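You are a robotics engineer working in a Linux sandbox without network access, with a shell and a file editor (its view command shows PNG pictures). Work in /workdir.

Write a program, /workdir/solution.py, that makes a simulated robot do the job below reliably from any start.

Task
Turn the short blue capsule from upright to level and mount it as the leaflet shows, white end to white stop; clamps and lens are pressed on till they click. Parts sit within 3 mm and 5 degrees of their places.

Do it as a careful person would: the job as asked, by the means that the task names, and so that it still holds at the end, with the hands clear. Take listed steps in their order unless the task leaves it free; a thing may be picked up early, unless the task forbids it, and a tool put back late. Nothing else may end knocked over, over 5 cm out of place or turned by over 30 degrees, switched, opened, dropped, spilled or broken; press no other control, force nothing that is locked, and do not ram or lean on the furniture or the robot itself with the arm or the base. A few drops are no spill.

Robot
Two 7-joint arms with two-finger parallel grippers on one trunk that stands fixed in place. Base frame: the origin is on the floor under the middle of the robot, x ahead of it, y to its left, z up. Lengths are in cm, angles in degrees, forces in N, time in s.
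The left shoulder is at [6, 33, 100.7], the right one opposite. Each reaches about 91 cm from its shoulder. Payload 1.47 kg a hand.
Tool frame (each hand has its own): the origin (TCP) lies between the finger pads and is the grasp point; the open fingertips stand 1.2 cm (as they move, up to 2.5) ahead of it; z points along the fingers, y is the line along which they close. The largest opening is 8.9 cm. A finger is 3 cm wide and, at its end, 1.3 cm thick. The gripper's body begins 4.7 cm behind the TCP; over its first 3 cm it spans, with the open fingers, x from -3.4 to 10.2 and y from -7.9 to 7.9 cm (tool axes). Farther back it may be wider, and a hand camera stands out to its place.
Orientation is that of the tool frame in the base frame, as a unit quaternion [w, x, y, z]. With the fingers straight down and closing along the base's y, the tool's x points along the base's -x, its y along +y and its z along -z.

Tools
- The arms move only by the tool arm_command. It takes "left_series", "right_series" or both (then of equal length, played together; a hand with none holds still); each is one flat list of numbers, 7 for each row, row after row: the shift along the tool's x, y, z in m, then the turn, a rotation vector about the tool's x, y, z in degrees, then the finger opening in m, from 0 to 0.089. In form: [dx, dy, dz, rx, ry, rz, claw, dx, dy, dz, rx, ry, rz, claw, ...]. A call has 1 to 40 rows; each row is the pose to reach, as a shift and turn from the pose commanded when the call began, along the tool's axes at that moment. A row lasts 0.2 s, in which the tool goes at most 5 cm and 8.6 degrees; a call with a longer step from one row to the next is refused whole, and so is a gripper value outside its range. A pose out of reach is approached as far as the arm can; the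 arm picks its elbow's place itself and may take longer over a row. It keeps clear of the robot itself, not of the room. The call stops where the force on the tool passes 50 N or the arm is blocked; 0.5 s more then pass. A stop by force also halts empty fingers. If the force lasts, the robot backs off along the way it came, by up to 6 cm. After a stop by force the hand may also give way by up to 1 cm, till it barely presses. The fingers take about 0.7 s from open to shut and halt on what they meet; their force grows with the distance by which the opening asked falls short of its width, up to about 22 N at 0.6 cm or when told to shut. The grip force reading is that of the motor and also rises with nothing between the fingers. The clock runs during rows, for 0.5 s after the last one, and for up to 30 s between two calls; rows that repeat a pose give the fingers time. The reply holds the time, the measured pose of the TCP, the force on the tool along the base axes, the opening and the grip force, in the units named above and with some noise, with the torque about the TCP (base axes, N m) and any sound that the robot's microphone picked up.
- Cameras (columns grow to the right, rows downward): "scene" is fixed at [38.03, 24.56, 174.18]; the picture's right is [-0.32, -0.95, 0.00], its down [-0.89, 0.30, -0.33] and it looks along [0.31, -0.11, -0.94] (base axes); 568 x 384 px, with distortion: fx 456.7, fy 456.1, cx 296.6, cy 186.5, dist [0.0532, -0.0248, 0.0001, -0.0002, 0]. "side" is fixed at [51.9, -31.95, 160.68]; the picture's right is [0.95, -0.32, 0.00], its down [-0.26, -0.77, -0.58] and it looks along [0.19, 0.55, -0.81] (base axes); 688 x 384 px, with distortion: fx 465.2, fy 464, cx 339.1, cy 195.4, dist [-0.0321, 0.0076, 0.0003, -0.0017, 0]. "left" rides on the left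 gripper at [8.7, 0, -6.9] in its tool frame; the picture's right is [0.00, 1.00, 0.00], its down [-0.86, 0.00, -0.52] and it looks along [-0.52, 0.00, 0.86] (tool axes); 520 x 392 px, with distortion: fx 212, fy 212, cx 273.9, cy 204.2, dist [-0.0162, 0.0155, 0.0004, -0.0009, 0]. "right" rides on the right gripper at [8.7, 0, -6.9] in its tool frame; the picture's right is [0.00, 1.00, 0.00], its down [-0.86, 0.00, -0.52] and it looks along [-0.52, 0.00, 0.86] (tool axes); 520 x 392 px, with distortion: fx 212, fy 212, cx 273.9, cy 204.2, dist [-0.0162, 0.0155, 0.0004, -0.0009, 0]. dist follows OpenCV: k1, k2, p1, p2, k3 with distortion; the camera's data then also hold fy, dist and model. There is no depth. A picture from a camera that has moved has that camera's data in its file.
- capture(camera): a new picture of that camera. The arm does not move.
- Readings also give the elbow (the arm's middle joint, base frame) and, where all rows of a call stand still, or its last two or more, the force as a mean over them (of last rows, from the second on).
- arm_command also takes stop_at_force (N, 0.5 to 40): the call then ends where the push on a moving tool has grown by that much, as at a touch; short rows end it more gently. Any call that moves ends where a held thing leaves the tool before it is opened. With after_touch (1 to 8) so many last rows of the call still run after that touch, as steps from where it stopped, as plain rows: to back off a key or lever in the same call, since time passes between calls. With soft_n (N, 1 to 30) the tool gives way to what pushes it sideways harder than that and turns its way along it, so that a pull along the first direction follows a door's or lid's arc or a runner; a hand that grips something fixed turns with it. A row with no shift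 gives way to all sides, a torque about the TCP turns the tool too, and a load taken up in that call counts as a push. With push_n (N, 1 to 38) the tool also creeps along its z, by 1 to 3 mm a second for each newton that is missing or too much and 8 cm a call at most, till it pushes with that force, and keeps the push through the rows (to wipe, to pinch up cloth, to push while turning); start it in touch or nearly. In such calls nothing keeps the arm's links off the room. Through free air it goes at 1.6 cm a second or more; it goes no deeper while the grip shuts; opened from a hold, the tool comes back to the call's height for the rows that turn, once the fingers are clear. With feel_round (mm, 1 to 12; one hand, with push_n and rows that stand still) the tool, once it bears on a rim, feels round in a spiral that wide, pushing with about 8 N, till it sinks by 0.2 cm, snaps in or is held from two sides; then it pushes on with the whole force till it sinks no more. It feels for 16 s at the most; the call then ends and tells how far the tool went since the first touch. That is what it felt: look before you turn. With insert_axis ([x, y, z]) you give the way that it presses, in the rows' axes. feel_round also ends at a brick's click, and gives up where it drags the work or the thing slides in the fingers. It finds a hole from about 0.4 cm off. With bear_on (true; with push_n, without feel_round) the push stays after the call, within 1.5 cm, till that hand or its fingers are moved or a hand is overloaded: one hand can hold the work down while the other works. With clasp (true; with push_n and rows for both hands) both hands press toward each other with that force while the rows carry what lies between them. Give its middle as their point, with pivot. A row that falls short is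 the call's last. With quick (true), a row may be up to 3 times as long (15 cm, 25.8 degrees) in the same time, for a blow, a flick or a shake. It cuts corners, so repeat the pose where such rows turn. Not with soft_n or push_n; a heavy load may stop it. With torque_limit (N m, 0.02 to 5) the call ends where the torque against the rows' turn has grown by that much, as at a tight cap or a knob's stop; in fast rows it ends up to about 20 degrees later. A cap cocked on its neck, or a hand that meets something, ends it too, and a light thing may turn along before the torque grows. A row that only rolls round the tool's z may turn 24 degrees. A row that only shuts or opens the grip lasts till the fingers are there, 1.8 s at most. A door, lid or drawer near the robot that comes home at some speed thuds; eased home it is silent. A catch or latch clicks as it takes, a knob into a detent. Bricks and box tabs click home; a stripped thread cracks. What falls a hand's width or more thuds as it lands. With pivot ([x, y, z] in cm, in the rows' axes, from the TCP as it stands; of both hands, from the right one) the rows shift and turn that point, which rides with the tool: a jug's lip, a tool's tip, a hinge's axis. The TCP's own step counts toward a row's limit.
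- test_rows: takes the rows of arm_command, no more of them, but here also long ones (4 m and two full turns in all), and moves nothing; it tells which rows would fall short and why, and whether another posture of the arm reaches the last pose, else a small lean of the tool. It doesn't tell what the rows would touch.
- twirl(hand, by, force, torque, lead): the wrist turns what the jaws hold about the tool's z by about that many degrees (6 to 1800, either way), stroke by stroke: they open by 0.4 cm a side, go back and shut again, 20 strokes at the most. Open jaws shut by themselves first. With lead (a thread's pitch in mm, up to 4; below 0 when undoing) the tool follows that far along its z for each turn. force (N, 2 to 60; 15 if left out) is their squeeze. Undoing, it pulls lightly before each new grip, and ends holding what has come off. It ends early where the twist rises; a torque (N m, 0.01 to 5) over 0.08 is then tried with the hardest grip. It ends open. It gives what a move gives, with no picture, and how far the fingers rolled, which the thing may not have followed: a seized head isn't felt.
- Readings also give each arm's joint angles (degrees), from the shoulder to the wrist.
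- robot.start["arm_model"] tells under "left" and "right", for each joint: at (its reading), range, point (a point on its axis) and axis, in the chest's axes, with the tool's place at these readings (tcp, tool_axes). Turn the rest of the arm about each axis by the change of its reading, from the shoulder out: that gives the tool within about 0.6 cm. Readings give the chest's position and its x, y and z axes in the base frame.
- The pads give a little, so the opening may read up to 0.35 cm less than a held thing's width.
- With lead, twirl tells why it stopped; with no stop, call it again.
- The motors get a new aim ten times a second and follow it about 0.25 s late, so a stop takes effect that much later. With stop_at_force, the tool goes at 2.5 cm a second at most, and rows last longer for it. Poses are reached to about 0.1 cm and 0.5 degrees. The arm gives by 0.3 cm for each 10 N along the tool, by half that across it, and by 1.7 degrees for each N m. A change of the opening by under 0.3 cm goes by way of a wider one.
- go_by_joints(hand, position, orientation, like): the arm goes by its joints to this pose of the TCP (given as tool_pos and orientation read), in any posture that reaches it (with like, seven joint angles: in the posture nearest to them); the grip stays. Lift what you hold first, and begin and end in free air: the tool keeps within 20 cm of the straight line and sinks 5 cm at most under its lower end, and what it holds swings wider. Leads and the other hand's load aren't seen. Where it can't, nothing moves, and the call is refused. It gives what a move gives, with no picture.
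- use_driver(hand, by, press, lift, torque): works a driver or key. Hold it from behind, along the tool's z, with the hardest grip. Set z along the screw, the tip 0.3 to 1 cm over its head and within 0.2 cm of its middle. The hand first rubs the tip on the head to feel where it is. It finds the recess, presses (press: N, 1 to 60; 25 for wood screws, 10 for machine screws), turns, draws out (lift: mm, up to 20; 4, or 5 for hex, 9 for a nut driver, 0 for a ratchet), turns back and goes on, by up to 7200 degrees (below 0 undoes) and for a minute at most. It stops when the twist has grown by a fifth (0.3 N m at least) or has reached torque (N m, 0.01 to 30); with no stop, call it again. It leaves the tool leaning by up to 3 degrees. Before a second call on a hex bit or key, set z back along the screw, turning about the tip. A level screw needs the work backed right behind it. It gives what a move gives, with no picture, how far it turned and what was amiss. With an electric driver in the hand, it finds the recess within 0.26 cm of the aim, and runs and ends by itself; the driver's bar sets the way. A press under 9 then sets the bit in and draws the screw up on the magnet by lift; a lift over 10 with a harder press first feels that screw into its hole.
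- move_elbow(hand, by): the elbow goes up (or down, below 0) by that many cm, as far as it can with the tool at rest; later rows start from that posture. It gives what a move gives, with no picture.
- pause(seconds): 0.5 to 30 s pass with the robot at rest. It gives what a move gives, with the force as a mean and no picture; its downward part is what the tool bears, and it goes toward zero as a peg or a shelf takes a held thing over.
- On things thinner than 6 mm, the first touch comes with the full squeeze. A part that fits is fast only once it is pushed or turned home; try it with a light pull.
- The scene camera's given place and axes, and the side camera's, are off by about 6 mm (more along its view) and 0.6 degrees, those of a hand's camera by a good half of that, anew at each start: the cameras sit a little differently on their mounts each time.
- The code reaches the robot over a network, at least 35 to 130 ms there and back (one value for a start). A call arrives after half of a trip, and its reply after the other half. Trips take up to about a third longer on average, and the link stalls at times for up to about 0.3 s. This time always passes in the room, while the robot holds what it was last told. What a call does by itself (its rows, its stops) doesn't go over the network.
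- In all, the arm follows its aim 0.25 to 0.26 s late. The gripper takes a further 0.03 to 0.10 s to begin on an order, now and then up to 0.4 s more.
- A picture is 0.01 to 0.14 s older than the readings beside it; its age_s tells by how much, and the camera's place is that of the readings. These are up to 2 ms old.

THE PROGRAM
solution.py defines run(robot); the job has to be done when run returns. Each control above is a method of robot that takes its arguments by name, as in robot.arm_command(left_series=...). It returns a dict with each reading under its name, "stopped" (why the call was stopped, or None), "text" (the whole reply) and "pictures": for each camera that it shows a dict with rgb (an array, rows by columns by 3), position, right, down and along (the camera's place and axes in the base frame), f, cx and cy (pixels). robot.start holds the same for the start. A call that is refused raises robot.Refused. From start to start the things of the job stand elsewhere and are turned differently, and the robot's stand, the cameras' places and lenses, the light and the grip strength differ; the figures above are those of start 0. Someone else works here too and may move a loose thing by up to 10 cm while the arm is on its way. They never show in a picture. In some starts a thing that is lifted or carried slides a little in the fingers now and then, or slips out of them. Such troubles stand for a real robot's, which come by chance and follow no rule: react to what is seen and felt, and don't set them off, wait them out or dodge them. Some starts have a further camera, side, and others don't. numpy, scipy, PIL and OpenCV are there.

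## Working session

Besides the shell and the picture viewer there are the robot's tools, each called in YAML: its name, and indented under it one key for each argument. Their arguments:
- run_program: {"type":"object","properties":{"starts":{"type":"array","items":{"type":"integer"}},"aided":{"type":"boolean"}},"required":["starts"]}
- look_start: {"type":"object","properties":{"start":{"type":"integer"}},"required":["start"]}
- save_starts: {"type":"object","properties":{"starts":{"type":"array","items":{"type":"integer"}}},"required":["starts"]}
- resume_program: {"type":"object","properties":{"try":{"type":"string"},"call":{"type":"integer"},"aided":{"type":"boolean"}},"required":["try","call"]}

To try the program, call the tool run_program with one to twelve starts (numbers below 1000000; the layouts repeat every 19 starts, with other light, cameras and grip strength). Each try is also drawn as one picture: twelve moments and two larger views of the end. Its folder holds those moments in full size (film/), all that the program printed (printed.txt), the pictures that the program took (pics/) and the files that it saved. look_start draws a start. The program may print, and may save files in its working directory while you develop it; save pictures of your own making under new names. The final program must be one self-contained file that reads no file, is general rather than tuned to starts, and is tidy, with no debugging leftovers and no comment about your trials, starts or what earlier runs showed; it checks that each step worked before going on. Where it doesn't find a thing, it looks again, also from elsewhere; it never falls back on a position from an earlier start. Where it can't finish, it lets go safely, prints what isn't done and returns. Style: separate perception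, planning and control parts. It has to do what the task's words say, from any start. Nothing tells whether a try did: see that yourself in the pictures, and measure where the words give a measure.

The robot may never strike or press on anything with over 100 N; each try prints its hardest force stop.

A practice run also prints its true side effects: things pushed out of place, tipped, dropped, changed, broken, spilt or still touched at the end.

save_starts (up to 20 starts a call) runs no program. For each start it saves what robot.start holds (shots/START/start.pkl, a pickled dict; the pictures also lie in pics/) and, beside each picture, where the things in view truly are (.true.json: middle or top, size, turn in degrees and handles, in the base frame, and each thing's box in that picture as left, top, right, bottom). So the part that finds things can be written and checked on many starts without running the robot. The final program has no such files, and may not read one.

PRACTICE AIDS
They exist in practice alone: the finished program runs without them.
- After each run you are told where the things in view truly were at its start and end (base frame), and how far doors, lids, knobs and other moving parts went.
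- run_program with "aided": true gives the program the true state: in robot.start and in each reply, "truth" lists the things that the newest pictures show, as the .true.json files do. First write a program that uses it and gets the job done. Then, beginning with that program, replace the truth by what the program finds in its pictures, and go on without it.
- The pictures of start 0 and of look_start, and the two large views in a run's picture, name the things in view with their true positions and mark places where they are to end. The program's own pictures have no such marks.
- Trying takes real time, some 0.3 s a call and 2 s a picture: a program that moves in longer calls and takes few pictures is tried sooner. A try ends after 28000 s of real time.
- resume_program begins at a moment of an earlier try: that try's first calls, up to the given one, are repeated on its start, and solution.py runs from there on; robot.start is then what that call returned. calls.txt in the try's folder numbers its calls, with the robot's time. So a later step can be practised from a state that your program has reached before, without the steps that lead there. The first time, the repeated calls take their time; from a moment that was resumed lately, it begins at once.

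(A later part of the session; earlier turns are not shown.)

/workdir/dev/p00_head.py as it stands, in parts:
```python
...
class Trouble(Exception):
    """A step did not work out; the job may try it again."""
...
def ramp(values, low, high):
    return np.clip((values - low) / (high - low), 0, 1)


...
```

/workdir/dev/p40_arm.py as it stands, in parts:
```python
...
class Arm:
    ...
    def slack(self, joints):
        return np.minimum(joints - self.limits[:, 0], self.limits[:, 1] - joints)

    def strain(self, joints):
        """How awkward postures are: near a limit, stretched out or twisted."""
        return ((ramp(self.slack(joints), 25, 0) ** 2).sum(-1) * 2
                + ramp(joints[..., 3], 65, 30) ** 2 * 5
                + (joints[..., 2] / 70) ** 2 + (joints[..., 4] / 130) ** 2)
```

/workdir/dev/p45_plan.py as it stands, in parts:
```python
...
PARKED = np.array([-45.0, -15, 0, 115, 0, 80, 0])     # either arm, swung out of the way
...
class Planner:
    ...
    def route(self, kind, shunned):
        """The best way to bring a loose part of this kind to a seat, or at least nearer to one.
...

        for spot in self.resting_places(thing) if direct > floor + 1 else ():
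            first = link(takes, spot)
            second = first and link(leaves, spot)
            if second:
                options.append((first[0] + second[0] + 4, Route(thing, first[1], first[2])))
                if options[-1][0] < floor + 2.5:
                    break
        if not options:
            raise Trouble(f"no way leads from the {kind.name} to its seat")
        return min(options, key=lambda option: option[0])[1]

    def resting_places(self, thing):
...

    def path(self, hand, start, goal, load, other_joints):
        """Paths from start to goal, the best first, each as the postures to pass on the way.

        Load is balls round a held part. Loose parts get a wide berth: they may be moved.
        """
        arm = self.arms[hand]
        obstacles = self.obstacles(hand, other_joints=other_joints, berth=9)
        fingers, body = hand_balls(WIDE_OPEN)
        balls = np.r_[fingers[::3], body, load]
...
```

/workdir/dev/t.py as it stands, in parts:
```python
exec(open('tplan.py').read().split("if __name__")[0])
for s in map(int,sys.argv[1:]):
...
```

```bash
cd /workdir/dev; export OMP_NUM_THREADS=1 OPENBLAS_NUM_THREADS=1; python - <<'E'
s=open('p40_arm.py').read()
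a=s.index('        """How awkward')
s=s[:a]+'''        """How awkward postures are: near a limit, stretched out, twisted or bent back."""
        return ((ramp(self.slack(joints), 25, 0) ** 2).sum(-1) * 2
                + ramp(joints[..., 3], 65, 30) ** 2 * 5 + ramp(joints[..., 5], -50, -80) * 2
                + (joints[..., 2] / 45) ** 2 + (joints[..., 4] / 130) ** 2)


'''
open('p40_arm.py','w').write(s)
s=open('p45_plan.py').read()
s=s.replace('''        if not options:
            raise Trouble(f"no way leads from the {kind.name} to its seat")
        return min(options, key=lambda option: option[0])[1]
''','''        for _, route in sorted(options, key=lambda option: option[0])[:12]:
            if self.paths(route.take.hand, PARKED, route.take.joints["clear"]):
                return route
        raise Trouble(f"no way leads from the {kind.name} to its seat")
''').replace("def path(self, hand, start, goal, load, other_joints):","def paths(self, hand, start, goal, load=np.zeros((0, 4)), other_joints=PARKED):")
open('p45_plan.py','w').write(s)
s=open('tplan.py').read()
s=s.replace("P.path(","P.paths(")
open('tplan.py','w').write(s)
E
(python tplan.py 0 10 > o1.txt 2>&1 &  python tplan.py 10 19 > o2.txt 2>&1; wait); cat o1.txt o2.txt | grep -vE 'look' | sed 's/w[0-9.]* gc[0-9.]* //g'
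```

```text
0   capsule l g21 tilt80 c=0.7 q=[  57   32   -6  106 -106   59  140] -> l g21 tilt10 c=0.0 q=[ 18  43   0  72   6  56 143] SEAT 2 2 2.2s 0.6s
0   clamp l g0 tilt0 c=0.0 q=[ -6  29   1  83  -1  68 -82] -> l g0 tilt0 c=0.1 q=[ 17  40   1  66   0  74 -34] SEAT 1 2 2.0s 0.3s
0   clamp l g3 tilt20 c=0.0 q=[ 17  28  -2  85 -19  73 -66] -> l g3 tilt20 c=0.4 q=[ 17  42   2  69  12  53 141] SEAT 1 2 1.0s 0.6s
0   lens l g2 tilt10 c=0.5 q=[-14  28   1  97   1  45  -8] -> l g2 tilt10 c=0.3 q=[ 18  40   1  77   2  53 -14] SEAT 1 1 5.4s 0.3s
1   capsule r g33 tilt50 c=0.3 q=[   4   21  -15  121  -27  -13 -152] -> r g33 tilt40 c=0.3 q=[ 24  30   1 102 -59  34  94] SEAT 1 2 1.8s 0.6s
1   clamp r g2 tilt10 c=0.0 q=[ 32  44  -1  62   7  67 -40] -> r g2 tilt10 c=0.2 q=[23 28  1 88 -9 58 52] SEAT 1 1 2.1s 0.4s
1   clamp l g0 tilt0 c=0.0 q=[12 27  0 87  0 66 66] -> l g0 tilt0 c=0.0 q=[23 20  2 98 -1 63 26] DOWN [ 56.96   9.   180.  ] 1 1 1.2s 0.2s
1   clamp r g1 tilt10 c=0.0 q=[  43   33   -2   80   -6   60 -136] -> r g1 tilt10 c=0.3 q=[  18   43    0   63   -7   67 -136] SEAT 1 2 1.2s 0.3s
1   lens l g3 tilt20 c=0.9 q=[  9  38   1  85  14  40 143] -> l g3 tilt20 c=1.1 q=[  28   54   16   59  -22   50 -157] SEAT 1 1 4.9s 0.4s
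2   capsule l g15 tilt90 c=1.0 q=[  57   50    0   82 -103   76  134] -> l g15 tilt0 c=0.0 q=[ 27  41   2  75  -1  65 110] SEAT 1 2 2.0s 0.5s
2   clamp l g0 tilt0 c=0.0 q=[ -5  20   1  96  -1  63 -88] -> l g0 tilt0 c=0.1 q=[ 23  35   2  74  -1  71 -74] SEAT 1 2 2.1s 0.3s
2   clamp l g0 tilt0 c=0.0 q=[  7   9  -3 113   1  59 -92] -> l g0 tilt0 c=0.2 q=[ 31  43   2  61  -2  76 114] SEAT 1 2 1.1s 0.4s
2   lens l g0 tilt0 c=0.5 q=[ 11  22   1 104   0  54 148] -> l g0 tilt0 c=0.4 q=[ 27  40   2  74  -1  65 110] SEAT 1 2 6.5s 0.2s
3   capsule l g33 tilt50 c=0.2 q=[ 62  49  -3  64 -54  50 -91] -> l g33 tilt40 c=1.5 q=[ 47  63   6  53   5  25 -16] DOWN [ 59.24 -33.   120.  ] 1 1 2.1s 0.6s
3   capsule r g9 tilt10 c=0.3 q=[  -5   22    2  104    9   60 -128] -> r g9 tilt10 c=0.0 q=[ 19  42   0  74   2  54 -14] SEAT 1 1 2.2s 0.5s
3   clamp l g0 tilt0 c=0.0 q=[   1   31    1   81   -1   68 -110] -> l g0 tilt0 c=0.0 q=[  35   28   -2   85    1   67 -148] DOWN [56.96  0.    0.  ] 1 2 2.1s 0.2s
3   clamp r g0 tilt0 c=0.0 q=[35 28 -2 85  1 67 32] -> r g0 tilt0 c=0.1 q=[ 18  39   1  68  -1  73 -12] SEAT 1 1 2.4s 0.3s
3   clamp l g0 tilt0 c=0.0 q=[ 19  24  -1  91   1  65 -32] -> l g0 tilt0 c=0.0 q=[31 25 -1 90  1 65 30] DOWN [ 56.96   3.   180.  ] 1 1 1.3s 0.2s
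3   clamp r g3 tilt20 c=0.0 q=[  40   20   -1  103  -18   43 -129] -> r g3 tilt20 c=0.7 q=[ 31  42 -19  71  21  51 157] SEAT 1 2 1.2s 0.6s
3   lens r g3 tilt20 c=0.9 q=[  33   49   -1   67  -13   48 -143] -> r g3 tilt20 c=0.7 q=[ 16  36   0  88  17  42 134] SEAT 1 2 6.9s 0.6s
4   capsule r g31 tilt60 c=1.8 q=[ -6   3  -2 130 125  21  43] -> r g31 tilt30 c=0.1 q=[ 11  33   4  92  35  47 -88] SEAT 1 1 2.1s 0.6s
4   clamp r g3 tilt20 c=0.2 q=[ 27  47   1  59  18  64 118] -> r g3 tilt20 c=0.4 q=[ 19  37   1  75  19  59 112] SEAT 1 1 2.4s 0.4s
4   clamp r g3 tilt20 c=1.1 q=[ 39  54   0  48   9  60 152] -> r g3 tilt20 c=0.4 q=[ 12  28   1  88  21  57 103] SEAT 1 2 1.4s 0.4s
4   lens l g2 tilt10 c=0.5 q=[  9  26  -2 101   0  43   6] -> l g2 tilt10 c=1.1 q=[35 53 -2 54 -1 63 14] SEAT 1 2 6.0s 0.2s
5   capsule r g31 tilt60 c=0.5 q=[   5   25  -10  122  -46  -34 -149] -> r g31 tilt30 c=0.1 q=[ 21  26   1 104  40  41 -88] SEAT 1 2 2.1s 0.5s
5   clamp l g0 tilt0 c=0.0 q=[ 15  32   1  78  -1  69 -46] -> l g0 tilt0 c=0.1 q=[ 29  35   0  74   0  71 110] SEAT 1 2 2.5s 0.5s
5   clamp l g2 tilt10 c=0.1 q=[  0  44   2  60   8  72 -72] -> l g2 tilt10 c=0.2 q=[ 34  40  -1  68  11  69 -70] SEAT 1 2 1.0s 0.2s
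5   lens r g2 tilt10 c=0.5 q=[22 49 -2 63  3 58 -8] -> r g2 tilt10 c=0.3 q=[ 25  29   2  95   6  48 -37] SEAT 1 1 6.1s 0.3s
6   capsule r g30 tilt60 c=0.6 q=[  21   32  -21  114  -25  -28 -151] -> r g30 tilt30 c=0.6 q=[ 19  44 -16  70  -2  95 155] DOWN [ 59.24 -30.    30.  ] 1 1 2.0s 0.5s
6   capsule r g9 tilt10 c=0.3 q=[  1  13   1 120   7  39 -34] -> r g9 tilt10 c=0.0 q=[ 24  46  -1  67  10  61 -52] SEAT 1 1 2.0s 0.3s
6   clamp r g7 tilt30 c=0.5 q=[ 55  55 -12  58  22  38 159] -> r g7 tilt30 c=0.6 q=[ 14  32   3  93  35  42 102] SEAT 1 2 2.1s 0.4s
6   clamp l g1 tilt10 c=0.2 q=[  7  45   2  58   9  73 108] -> l g1 tilt10 c=0.0 q=[23 26 -2 87  5 77 19] DOWN [ 56.96  12.   180.  ] 1 1 1.1s 0.2s
6   clamp r g3 tilt20 c=0.0 q=[  46   32   -1   84  -18   51 -124] -> r g3 tilt20 c=0.4 q=[ 22  45   1  63  16  60 126] SEAT 1 2 1.1s 0.6s
6   lens l g2 tilt10 c=0.5 q=[-2 28  1 97 -1 45  4] -> l g2 tilt10 c=0.7 q=[29 50  2 60 -2 60  2] SEAT 1 2 5.5s 0.2s
7   capsule r g30 tilt60 c=2.0 q=[ 31   6 -20 127 150  15  27] -> r g30 tilt30 c=0.1 q=[ 18  49   5  65  29  60 -87] SEAT 1 1 2.2s 0.6s
7   clamp l g0 tilt0 c=0.0 q=[ 14  31   1  80   0  69 108] -> l g0 tilt0 c=0.4 q=[ 23  46   0  56   0  78 118] SEAT 1 1 2.3s 0.4s
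7   clamp l g3 tilt20 c=0.0 q=[-9 19  2 98 19 71 61] -> l g3 tilt20 c=0.5 q=[ 24  46   0  59  19  66 112] SEAT 1 2 1.1s 0.3s
7   lens l g2 tilt10 c=0.5 q=[39 29  1 96 -1 45  4] -> l g2 tilt10 c=0.3 q=[ 22  44   3  71   5  58 -43] SEAT 1 2 8.0s 0.3s
8   capsule r g30 tilt60 c=0.6 q=[ 12  34   4 105  68 -35 134] -> r g30 tilt30 c=0.1 q=[ 19  34  -2  95 -28  27  50] SEAT 1 1 2.1s 0.5s
8   clamp l g7 tilt30 c=0.1 q=[-3 32  1 91 36 48 94] -> l g7 tilt30 c=0.5 q=[  40   52   -2   62  -20   41 -138] SEAT 1 2 1.9s 0.6s
8   clamp l g7 tilt30 c=5.4 q=[ 12  69  16  31  11  63 122] -> l g7 tilt30 c=0.2 q=[  29   16    4  119  -42   25 -112] DOWN [56.96  3.    0.  ] 1 1 1.2s 0.5s
8   clamp r g3 tilt20 c=0.0 q=[  40   20   -1  103  -18   43 -129] -> r g3 tilt20 c=0.3 q=[  16   43    0   66  -11   53 -148] SEAT 1 2 1.1s 0.3s
8   lens l g2 tilt10 c=0.5 q=[17 46  0 68 -2 56  8] -> l g2 tilt10 c=0.5 q=[ 33  21   1 107   1  41  -8] DOWN [ 55.55   0.   140.  ] 1 1 7.1s 0.2s
8   lens r g2 tilt10 c=0.5 q=[ 33  21   1 107   1  41  -8] -> r g2 tilt10 c=0.3 q=[16 42 -1 74 -1 54  6] SEAT 1 2 6.2s 0.2s
9   capsule r g31 tilt60 c=1.4 q=[ 18   3 -12 131 132  19  39] -> r g31 tilt30 c=0.7 q=[ 16  45 -16  69  -2  95 152] DOWN [ 59.24 -33.    30.  ] 1 1 2.2s 0.5s
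9   capsule r g9 tilt10 c=0.3 q=[ -3  13   1 120   8  39 -37] -> r g9 tilt10 c=0.0 q=[ 18  44  -1  71   3  55 -12] SEAT 1 1 2.2s 0.3s
9   clamp l g0 tilt0 c=0.0 q=[  5  33   2  77  -1  70 106] -> l g0 tilt0 c=0.0 q=[  35   28   -2   85    1   67 -148] DOWN [56.96  0.    0.  ] 1 2 1.7s 0.5s
9   clamp r g0 tilt0 c=0.0 q=[35 28 -2 85  1 67 32] -> r g0 tilt0 c=0.1 q=[ 17  41   0  65   0  74 -10] SEAT 1 1 1.6s 0.2s
9   clamp l g0 tilt0 c=0.0 q=[ 18  21  -3  96   1  63 -40] -> l g0 tilt0 c=0.0 q=[  35   28   -2   85    1   67 -148] DOWN [56.96  0.    0.  ] 1 1 0.8s 0.2s
9   clamp r g3 tilt20 c=0.0 q=[  37   16   -1  108  -18   41 -132] -> r g3 tilt20 c=0.9 q=[ 30  45 -21  67  23  52 159] SEAT 1 2 0.8s 0.4s
9   lens r g2 tilt10 c=0.5 q=[30 48  1 65 -2 58  8] -> r g2 tilt10 c=0.3 q=[19 43 -1 73 -1 55 12] SEAT 1 1 5.0s 0.3s
10   capsule l g33 tilt50 c=0.2 q=[ 57  49  -6  65 -52  44 -96] -> l g33 tilt40 c=1.5 q=[ 47  63   6  53   5  25 -16] DOWN [ 59.24 -33.   120.  ] 2 1 2.3s 0.6s
10   capsule r g15 tilt0 c=0.3 q=[   0   18    0  110    0   52 -120] -> r g15 tilt0 c=0.0 q=[ 22  46   1  66  -1  68 -22] SEAT 1 1 2.5s 0.4s
10   clamp l g0 tilt0 c=0.0 q=[  7  20   1  96  -1  63 -60] -> l g0 tilt0 c=0.0 q=[28 22  0 94  0 64 28] DOWN [ 56.96   6.   180.  ] 1 2 2.4s 0.3s
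10   clamp r g0 tilt0 c=0.0 q=[  36   36    1   72   -1   72 -142] -> r g0 tilt0 c=0.1 q=[ 20  33   0  78   0  69 -24] SEAT 1 2 2.4s 0.4s
10   clamp l g1 tilt10 c=0.0 q=[  10   39   -3   70   -8   67 -114] -> l g1 tilt10 c=0.0 q=[25 31  1 79  4 79 25] DOWN [ 56.96   6.   180.  ] 1 1 1.3s 0.3s
10   clamp r g2 tilt10 c=0.0 q=[38 29  2 86 -9 58 44] -> r g2 tilt10 c=0.3 q=[ 22  44   2  62   3  65 -23] SEAT 1 1 1.2s 0.3s
10   lens l g2 tilt10 c=0.5 q=[19 36  1 84 -2 50 10] -> l g2 tilt10 c=1.0 q=[33 53  0 55  0 62 -2] SEAT 1 2 5.5s 0.3s
11   capsule r g17 tilt90 c=0.8 q=[  28   37   -3  103 -110   72  144] -> r g17 tilt0 c=0.3 q=[27 31 -1 91  1 59 26] DOWN [59.24 -6.    0.  ] 1 1 2.3s 0.4s
11   capsule l g15 tilt0 c=0.3 q=[37 43  0 70  0 67 36] -> l g15 tilt0 c=0.0 q=[16 41  1 73 -1 65  0] SEAT 1 1 2.5s 0.4s
11   clamp l g0 tilt0 c=0.0 q=[   1   24    0   91    0   65 -102] -> l g0 tilt0 c=0.1 q=[15 28  1 85 -1 67  0] SEAT 1 2 2.0s 0.4s
11   clamp l g2 tilt10 c=0.0 q=[ 12  24  -3  91  -8  70 122] -> l g2 tilt10 c=0.2 q=[16 40  1 69 -1 61  0] SEAT 1 2 1.1s 0.4s
11   lens r g3 tilt20 c=3.1 q=[ 27  62 -11  43  17  56 158] -> r g3 tilt20 c=1.9 q=[ 34  58   2  49  10  55 147] SEAT 1 2 5.2s 0.3s
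12   capsule l g36 tilt40 c=0.1 q=[  52   38   -1   83  -39   29 -122] -> l g36 tilt50 c=0.7 q=[ 44  60  12  65   8   6 -23] DOWN [ 59.24 -33.   120.  ] 1 1 2.2s 0.7s
12   capsule r g9 tilt10 c=0.3 q=[  -5   22    2  104    9   60 -128] -> r g9 tilt10 c=0.0 q=[ 17  46   0  67 -10  64  70] SEAT 1 1 2.5s 0.6s
12   clamp r g0 tilt0 c=0.0 q=[31 23  1 93  0 64 84] -> r g0 tilt0 c=0.2 q=[18 44 -1 60  1 77 66] SEAT 1 1 2.3s 0.3s
12   clamp l g0 tilt0 c=0.0 q=[  9  21   1  96   0  63 -60] -> l g0 tilt0 c=0.0 q=[ 23  17  -1 101   0  62  22] DOWN [ 56.96  12.   180.  ] 1 1 1.2s 0.2s
12   clamp r g3 tilt20 c=0.0 q=[  46   32   -1   84  -18   51 -124] -> r g3 tilt20 c=0.4 q=[  18   44   -2   62  -18   66 -108] SEAT 1 2 1.2s 0.3s
12   lens r g2 tilt10 c=0.5 q=[31 35  0 87  0 49  0] -> r g2 tilt10 c=0.3 q=[17 42 -1 74 -8 58 49] SEAT 1 2 6.9s 0.3s
13   capsule r g31 tilt60 c=0.8 q=[ 10  23  11 124  65 -43 143] -> r g31 tilt30 c=0.1 q=[ 13  23   3 108  40  39 -87] SEAT 1 2 2.4s 0.7s
13   clamp l g2 tilt10 c=0.0 q=[ 24  26   0  87  -8  74 134] -> l g2 tilt10 c=1.1 q=[ 30  50   0  51  10  78 -80] SEAT 1 2 2.6s 0.6s
13   clamp l g3 tilt20 c=0.0 q=[  19   39   -2   71  -19   64 -105] -> l g3 tilt20 c=2.1 q=[ 31  55   6  45  15  75 104] SEAT 1 2 1.3s 0.6s
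13   lens l g3 tilt20 c=0.9 q=[  7  51   2  62  11  50 146] -> l g3 tilt20 c=0.7 q=[ 30  43   1  74  20  53 114] SEAT 1 2 5.5s 0.3s
14   capsule l g15 tilt90 c=1.7 q=[  44   51   27   87 -124   83  132] -> l g15 tilt0 c=0.7 q=[28 54  1 52 -1 74 10] SEAT 2 2 2.8s 0.8s
14   clamp l g0 tilt0 c=0.4 q=[ 7 46 -2 55  1 78 62] -> l g0 tilt0 c=0.1 q=[30 38 -1 69  1 73 10] SEAT 1 2 2.2s 0.3s
14   clamp l g3 tilt20 c=0.1 q=[ 22  45  -2  60 -19  75 -86] -> l g3 tilt20 c=0.8 q=[  16   42   20   71  -22   50 -159] SEAT 1 2 1.1s 0.3s
14   lens l g3 tilt20 c=0.9 q=[   9   49   -1   65  -11   48 -148] -> l g3 tilt20 c=0.7 q=[  34   35   -3   89  -14   40 -138] SEAT 1 1 5.0s 0.3s
15   capsule l g30 tilt60 c=0.7 q=[ 63  56  -8  57 -60  60 -80] -> l g30 tilt30 c=0.1 q=[ 32  35  -2  92 -30  30  56] SEAT 1 1 2.3s 0.7s
15   clamp l g0 tilt0 c=0.0 q=[ 23  18   1  99   0  62 112] -> l g0 tilt0 c=0.2 q=[  29   43    1   61   -1   76 -148] SEAT 1 1 2.2s 0.5s
15   clamp l g3 tilt20 c=0.0 q=[ 19  42  -3  65 -19  71 -92] -> l g3 tilt20 c=0.4 q=[  28   45    1   64  -14   55 -143] SEAT 1 1 1.0s 0.4s
15   lens l g2 tilt10 c=0.5 q=[40 46  0 67  1 57 -8] -> l g2 tilt10 c=0.3 q=[28 43  1 72 -3 55 12] SEAT 1 1 7.1s 0.2s
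16   capsule l g17 tilt90 c=1.6 q=[  51   64   32   66 -121   94  121] -> l g17 tilt0 c=0.2 q=[  33   50    2   58   -2   72 -108] SEAT 2 2 2.2s 0.9s
16   clamp l g0 tilt0 c=0.0 q=[ 22  25   0  89   0  66 -60] -> l g0 tilt0 c=0.4 q=[38 45 -1 57  1 78 74] SEAT 1 1 2.5s 0.5s
16   clamp l g3 tilt20 c=0.0 q=[  4  42   3  67  18  63 110] -> l g3 tilt20 c=0.5 q=[  37   46    0   59  -20   70 -100] SEAT 1 2 1.2s 0.5s
16   lens r g0 tilt0 c=0.5 q=[12 41  1 74 -1 65 36] -> r g0 tilt0 c=0.4 q=[ 24  37   2  79  -2  64 -10] SEAT 1 1 7.6s 0.3s
17   capsule l g30 tilt60 c=0.3 q=[ 62  38  -3  84 -64  71 -63] -> l g30 tilt30 c=0.4 q=[ -16   43   16   72    3   93 -152] DOWN [59.24 33.   30.  ] 1 2 4.3s 0.6s
17   capsule l g6 tilt20 c=0.3 q=[ -2   9   4 128 -24  28  52] -> l g6 tilt20 c=0.0 q=[ 24  49   3  66  13  50 -46] SEAT 1 2 2.6s 0.5s
17   clamp l g2 tilt10 c=0.0 q=[ 17  25  -1  88  -8  73 130] -> l g2 tilt10 c=0.3 q=[ 23  44   3  62   5  67 -41] SEAT 1 2 2.2s 0.5s
17   clamp l g3 tilt20 c=0.0 q=[ -2  37   3  73  19  63 103] -> l g3 tilt20 c=3.5 q=[ 26  60   3  37  10  67 141] SEAT 1 2 1.1s 0.3s
17   lens r g2 tilt10 c=0.5 q=[39 27 -2 99 -2 44 12] -> r g2 tilt10 c=0.6 q=[26 46 -1 68 -1 57 10] SEAT 1 2 7.1s 0.2s
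18   capsule r g36 tilt40 c=0.5 q=[ -4   2   6 131  60  23  95] -> r g36 tilt50 c=0.5 q=[ 27  34  -2  93 -43  82 133] DOWN [ 59.24 -27.    90.  ] 1 2 2.0s 0.3s
18   capsule r g9 tilt10 c=0.3 q=[  2  18   1 110  12  52 -95] -> r g9 tilt10 c=0.0 q=[ 27  48   0  65   3  58 -17] SEAT 1 1 2.3s 0.3s
18   clamp l g1 tilt10 c=0.0 q=[ 12  20  -2  97 -10  66 -72] -> l g1 tilt10 c=1.1 q=[  36   50   -4   50   -7   78 -102] SEAT 1 1 2.0s 0.3s
18   clamp l g3 tilt20 c=0.0 q=[  7  35   2  79  16  52 130] -> l g3 tilt20 c=2.3 q=[  32   55   -5   43  -16   76 -104] SEAT 1 2 1.1s 0.5s
18   lens l g2 tilt10 c=0.5 q=[11 28  0 98  2 45 -9] -> l g2 tilt10 c=0.4 q=[32 49 -3 61 -6 64 55] SEAT 1 2 5.7s 0.3s
```

```bash
cd /workdir/dev; cat base.py | head -70; cat ../runs/013_start13/printed.txt | cut -c1-260 | head -30; cat ../runs/006_start13/printed.txt | cut -c1-260 | tail -22
```

```text
import numpy as np, pickle
from scipy.spatial.transform import Rotation as Rot
def T_of(R,p):
    T=np.eye(4); T[:3,:3]=R; T[:3,3]=p; return T
def q2R(q): return Rot.from_quat([q[1],q[2],q[3],q[0]]).as_matrix()
def R2q(R):
    x,y,z,w=Rot.from_matrix(R).as_quat(); return [float(w),float(x),float(y),float(z)]
def rot(ax,deg): return Rot.from_euler(ax,deg,degrees=True).as_matrix()
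DOWN=np.diag([-1.,1,-1])
class Dev:
    def __init__(s,robot):
        s.r=robot; s.last=robot.start; s.claw={h:min(0.089,robot.start[h+'_gripper_width']/100) for h in('left','right')}; s.log=[]
    def pose(s,h): return T_of(q2R(s.last[h+'_orientation']),s.last[h+'_tool_pos'])
    def rows(s,h,T,claw=None,v=4.0,w=8.0,hold=0,T0=None):
        if T0 is None: T0=s.pose(h)
        D=np.linalg.inv(T0)@T
        rv=Rot.from_matrix(D[:3,:3]).as_rotvec(degrees=True)
        n=int(max(1,np.ceil(np.linalg.norm(D[:3,3])/v),np.ceil(np.linalg.norm(rv)/w)))
        if claw is not None: s.claw[h]=claw
        out=[]
        for i in list(range(1,n+1))+[n]*hold:
            out+=list(D[:3,3]*i/n/100)+list(rv*i/n)+[s.claw[h]]
        return [float(x) for x in out]
    def move(s,h,T,claw=None,v=4.0,w=8.0,hold=0,**kw):
        r=s.r.arm_command(**{h+'_series':s.rows(h,T,claw,v,w,hold)},**kw); s.last=r
        E=np.linalg.inv(T)@s.pose(h)
        print('move',h,np.round(T[:3,3],2),'err',np.round(s.pose(h)[:3,3]-T[:3,3],2),np.round(Rot.from_matrix(E[:3,:3]).as_rotvec(degrees=True),2),'stop',r['stopped'],'F',r[h+'_wrist_force'],'w',r[h+'_gripper_width'],r[h+'_finger_force'],'q',r[h+'_joint angles'],[l for l in r['text'].split('\n') if not l.startswith(('left_','right_','chest','clock','right joints','left joints'))])
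        return r
    def goj(s,h,T,like=None):
        kw={} if like is None else {'like':[float(x) for x in like]}
        r=s.r.go_by_joints(hand=h,position=[float(x) for x in T[:3,3]],orientation=R2q(T[:3,:3]),**kw); s.last=r
        print('goj',h,np.round(T[:3,3],2),'err',np.round(s.pose(h)[:3,3]-T[:3,3],2),'stop',r['stopped'],'q',r[h+'_joint angles'],r['clock'])
        return r
    def snap(s,cam,tag=''):
        r=s.r.capture(camera=cam); p=r['pictures'][cam]
        s.log.append(dict(tag=tag,cam=cam,pic=p,truth=r.get('truth'),read={k:v for k,v in s.last.items() if k not in('pictures','text','truth')}))
        return p
    def save(s): pickle.dump(s.log,open('log.pkl','wb'))
CAM=np.array([8.7,0,-6.9]); ALONG=np.array([-0.5179,0,0.8555])
def view_pose(target,dist,R):
    return T_of(R,np.asarray(target)-R@(CAM+ALONG*dist))
def thing(r,name): return [t for t in r['truth'] if name in t['name']]
None
push 3 66.2 [64.33, -4.89, 83.58] [-0.7, 0.8, 3.3] [-0.52, 0.34, 2.72] None clamp [64.3, -4.8, 78.5] br [63.0, -9.2, 76.6] None []
  rest 67.5 [64.33, -4.89, 83.58] [-0.2, 0.3, 4.4] [-0.58, 0.71, 3.35] None clamp [64.3, -4.8, 78.5] br [63.0, -9.2, 76.6] None []
  pull 69.8 [64.23, -4.76, 84.1] [0.0, 0.4, -0.7] [-0.12, -0.08, -0.42] None clamp [64.3, -4.8, 79.0] br [63.0, -9.2, 76.6] None []
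  down 71.5 [64.25, -4.84, 83.52] [-0.3, 0.4, -2.0] None snap clamp [64.3, -4.7, 78.4] br [63.0, -9.2, 76.6] stopped in row 5 (left hand): the force on the tool changed by as much as was asked; the c ['heard: snap']
push 6 74.5 [64.26, -4.84, 83.52] [-4.0, 1.6, 5.8] [-3.11, 2.2, 5.48] None clamp [64.3, -4.7, 78.4] br [63.0, -9.2, 76.6] None []
  rest 75.8 [64.26, -4.84, 83.52] [-3.8, 1.8, 6.3] [-3.26, 2.1, 6.26] None clamp [64.3, -4.7, 78.4] br [63.0, -9.2, 76.6] None []
  pull 78.2 [64.22, -4.84, 83.67] [0.4, 0.2, -6.6] [-0.2, -0.07, -6.09] None clamp [64.2, -4.7, 78.6] br [62.9, -9.1, 76.7] None []
move right [ 65.94 -32.36  82.41] err [ 0.01 -0.01  0.01] [ 0. -0. -0.] stop None F [0.0, 0.2, -0.3] w 5.62 27.1 q [33.6, 33.0, -22.3, 127.4, -139.5, 55.9, 175.6] []
   truth [('bracket', [63.0, -9.2, 76.6], -107.0, 0), ('capsule', [66.2, -32.4, 82.5], 0.0, 90), ('clamp', [73.5, 20.0, 77.5], -129.0, 0), ('clamp', [59.0, 13.3, 77.5], -72.0, 0), ('lens', [81.3, 18.8, 75.1], -56.0, 0), ('measure', [105.0, -52.1, 77.3], -65.0,
move right [ 65.95 -32.37  90.42] err [ 0.16 -0.11  0.23] [ 0. -0. -0.] stop None F [0.1, -0.1, -0.8] w 5.62 27.4 q [33.7, 19.3, -24.2, 130.1, -138.8, 49.6, 165.6] []
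   truth [('bracket', [63.0, -9.2, 76.6], -107.0, 0), ('capsule', [66.2, -32.5, 90.6], -16.0, 90), ('clamp', [73.5, 20.0, 77.5], -129.0, 0), ('clamp', [59.0, 13.3, 77.5], -72.0, 0), ('lens', [81.3, 18.8, 75.1], -56.0, 0)]
goj right [62.97 -9.28 92.29] err [ 0.04 -0.03 -0.09] stop None q [18.9, 26.0, 1.3, 91.5, 9.0, 56.6, 122.5] 20.5
   truth [('bracket', [63.0, -9.2, 76.6], -107.0, 0), ('capsule', [63.0, -9.3, 92.1], -107.0, 0), ('clamp', [73.5, 20.0, 77.5], -129.0, 0), ('clamp', [59.0, 13.3, 77.5], -72.0, 0), ('lens', [81.3, 18.8, 75.1], -56.0, 0)]
move right [62.97 -9.28 82.49] err [-0.07 -0.03  0.16] [-0.01 -0.01  0.07] stop None F [0.4, 0.9, -1.9] w 5.62 27.1 q [19.2, 32.9, 1.5, 97.4, 10.3, 44.0, 120.4] []
move right [62.97 -9.28 82.49] err [ 0.08  0.09 -0.09] [-0.01 -0.01  0.07] stop None F [0.3, -0.4, -0.9] w 5.62 27.9 q [19.2, 33.2, 1.5, 97.1, 10.3, 44.0, 120.5] []
move right [62.97 -9.28 82.49] err [ 0.06 -0.11 -0.08] [-0.01 -0.01  0.07] stop None F [0.2, 0.6, -1.2] w 5.62 27.5 q [19.1, 33.0, 1.5, 97.4, 10.3, 44.0, 120.3] []
   truth [('bracket', [63.0, -9.2, 76.6], -107.0, 0), ('capsule', [62.9, -9.3, 82.4], -107.0, 0), ('clamp', [73.5, 20.0, 77.5], -129.0, 0), ('clamp', [59.0, 13.3, 77.5], -72.0, 0), ('lens', [81.3, 18.8, 75.1], -56.0, 0)]
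move right [62.97 -9.28 77.79] err [ 0.01 -0.06  0.89] [0.08 0.06 0.06] stop stopped in row 16 (right hand): the force on the tool changed by as much as was asked; the commanded pose now lies on the row's line, as far along as the tool got F [0.1, -0.6, 0.8] w
   truth [('bracket', [63.0, -9.2, 76.6], -107.0, 0), ('capsule', [63.0, -9.2, 78.5], -107.0, 0), ('clamp', [73.5, 20.0, 77.5], -129.0, 0), ('clamp', [59.0, 13.3, 77.5], -72.0, 0), ('lens', [81.3, 18.8, 75.1], -56.0, 0)]
move right [62.98 -9.34 78.68] err [0. 0. 0.] [-0.  0. -0.] stop None F [-0.1, -0.1, 0.1] w 7.51 0.1 q [19.3, 37.0, 1.6, 97.9, 10.9, 39.6, 119.5] []
   truth [('bracket', [63.0, -9.2, 76.6], -107.0, 0), ('capsule', [63.0, -9.2, 78.5], -107.0, 0), ('clamp', [73.5, 20.0, 77.5], -129.0, 0), ('clamp', [59.0, 13.3, 77.5], -72.0, 0), ('lens', [81.3, 18.8, 75.1], -56.0, 0)]
move right [62.98 -9.34 88.68] err [-0.11  0.09 -0.12] [-0.  0. -0.] stop None F [-0.3, 0.6, -0.7] w 7.51 0.0 q [20.0, 28.1, 0.3, 94.3, 9.8, 51.9, 121.6] []
   truth [('bracket', [63.0, -9.2, 76.6], -107.0, 0), ('capsule', [63.0, -9.2, 78.5], -107.0, 0), ('clamp', [73.5, 20.0, 77.5], -129.0, 0), ('clamp', [59.0, 13.3, 77.5], -72.0, 0), ('lens', [81.3, 18.8, 75.1], -56.0, 0)]
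move right [ 62.87  -9.25 105.  ] err [0.15 0.09 0.28] [ 0.07 -0.09 -0.01] stop None F [0.3, -0.3, 0.8] w 7.51 0.0 q [20.2, 23.6, -0.5, 73.8, 8.3, 76.6, 125.2] []
goj right [ 35. -45. 105.] err [0.04 0.07 0.03] stop None q [-22.2, -32.2, -0.1, 132.6, 0.0, 79.9, 157.6] 37.5
move right [ 35. -45. 105.] err [ 0.01 -0.04 -0.05] [ 0.34  0.   -0.11] stop None F [-0.3, 0.2, -0.4] w 7.51 0.1 q [-22.4, -32.7, -0.1, 133.0, -0.3, 79.5, 157.5] []
goj left [59.  13.3 95. ] err [-0.05  0.05 -0.11] stop None q [40.6, 20.6, -23.9, 95.1, 8.9, 66.4, 122.5] 45.5
move left [59.   13.3  88.65] err [-0.01 -0.01  0.07] [-0.07 -0.09  0.02] stop None F [0.1, 0.2, -0.1] w 5.0 0.0 q [38.1, 23.8, -20.5, 100.7, 9.7, 57.2, 121.9] []
   truth [('bracket', [63.0, -9.2, 76.6], -107.0, 0), ('capsule', [63.0, -9.2, 78.5], -107.0, 0), ('clamp', [73.5, 20.0, 77.5], -129.0, 0), ('clamp', [59.0, 13.3, 77.5], -72.0, 0), ('lens', [81.3, 18.8, 75.1], -56.0, 0)]
```

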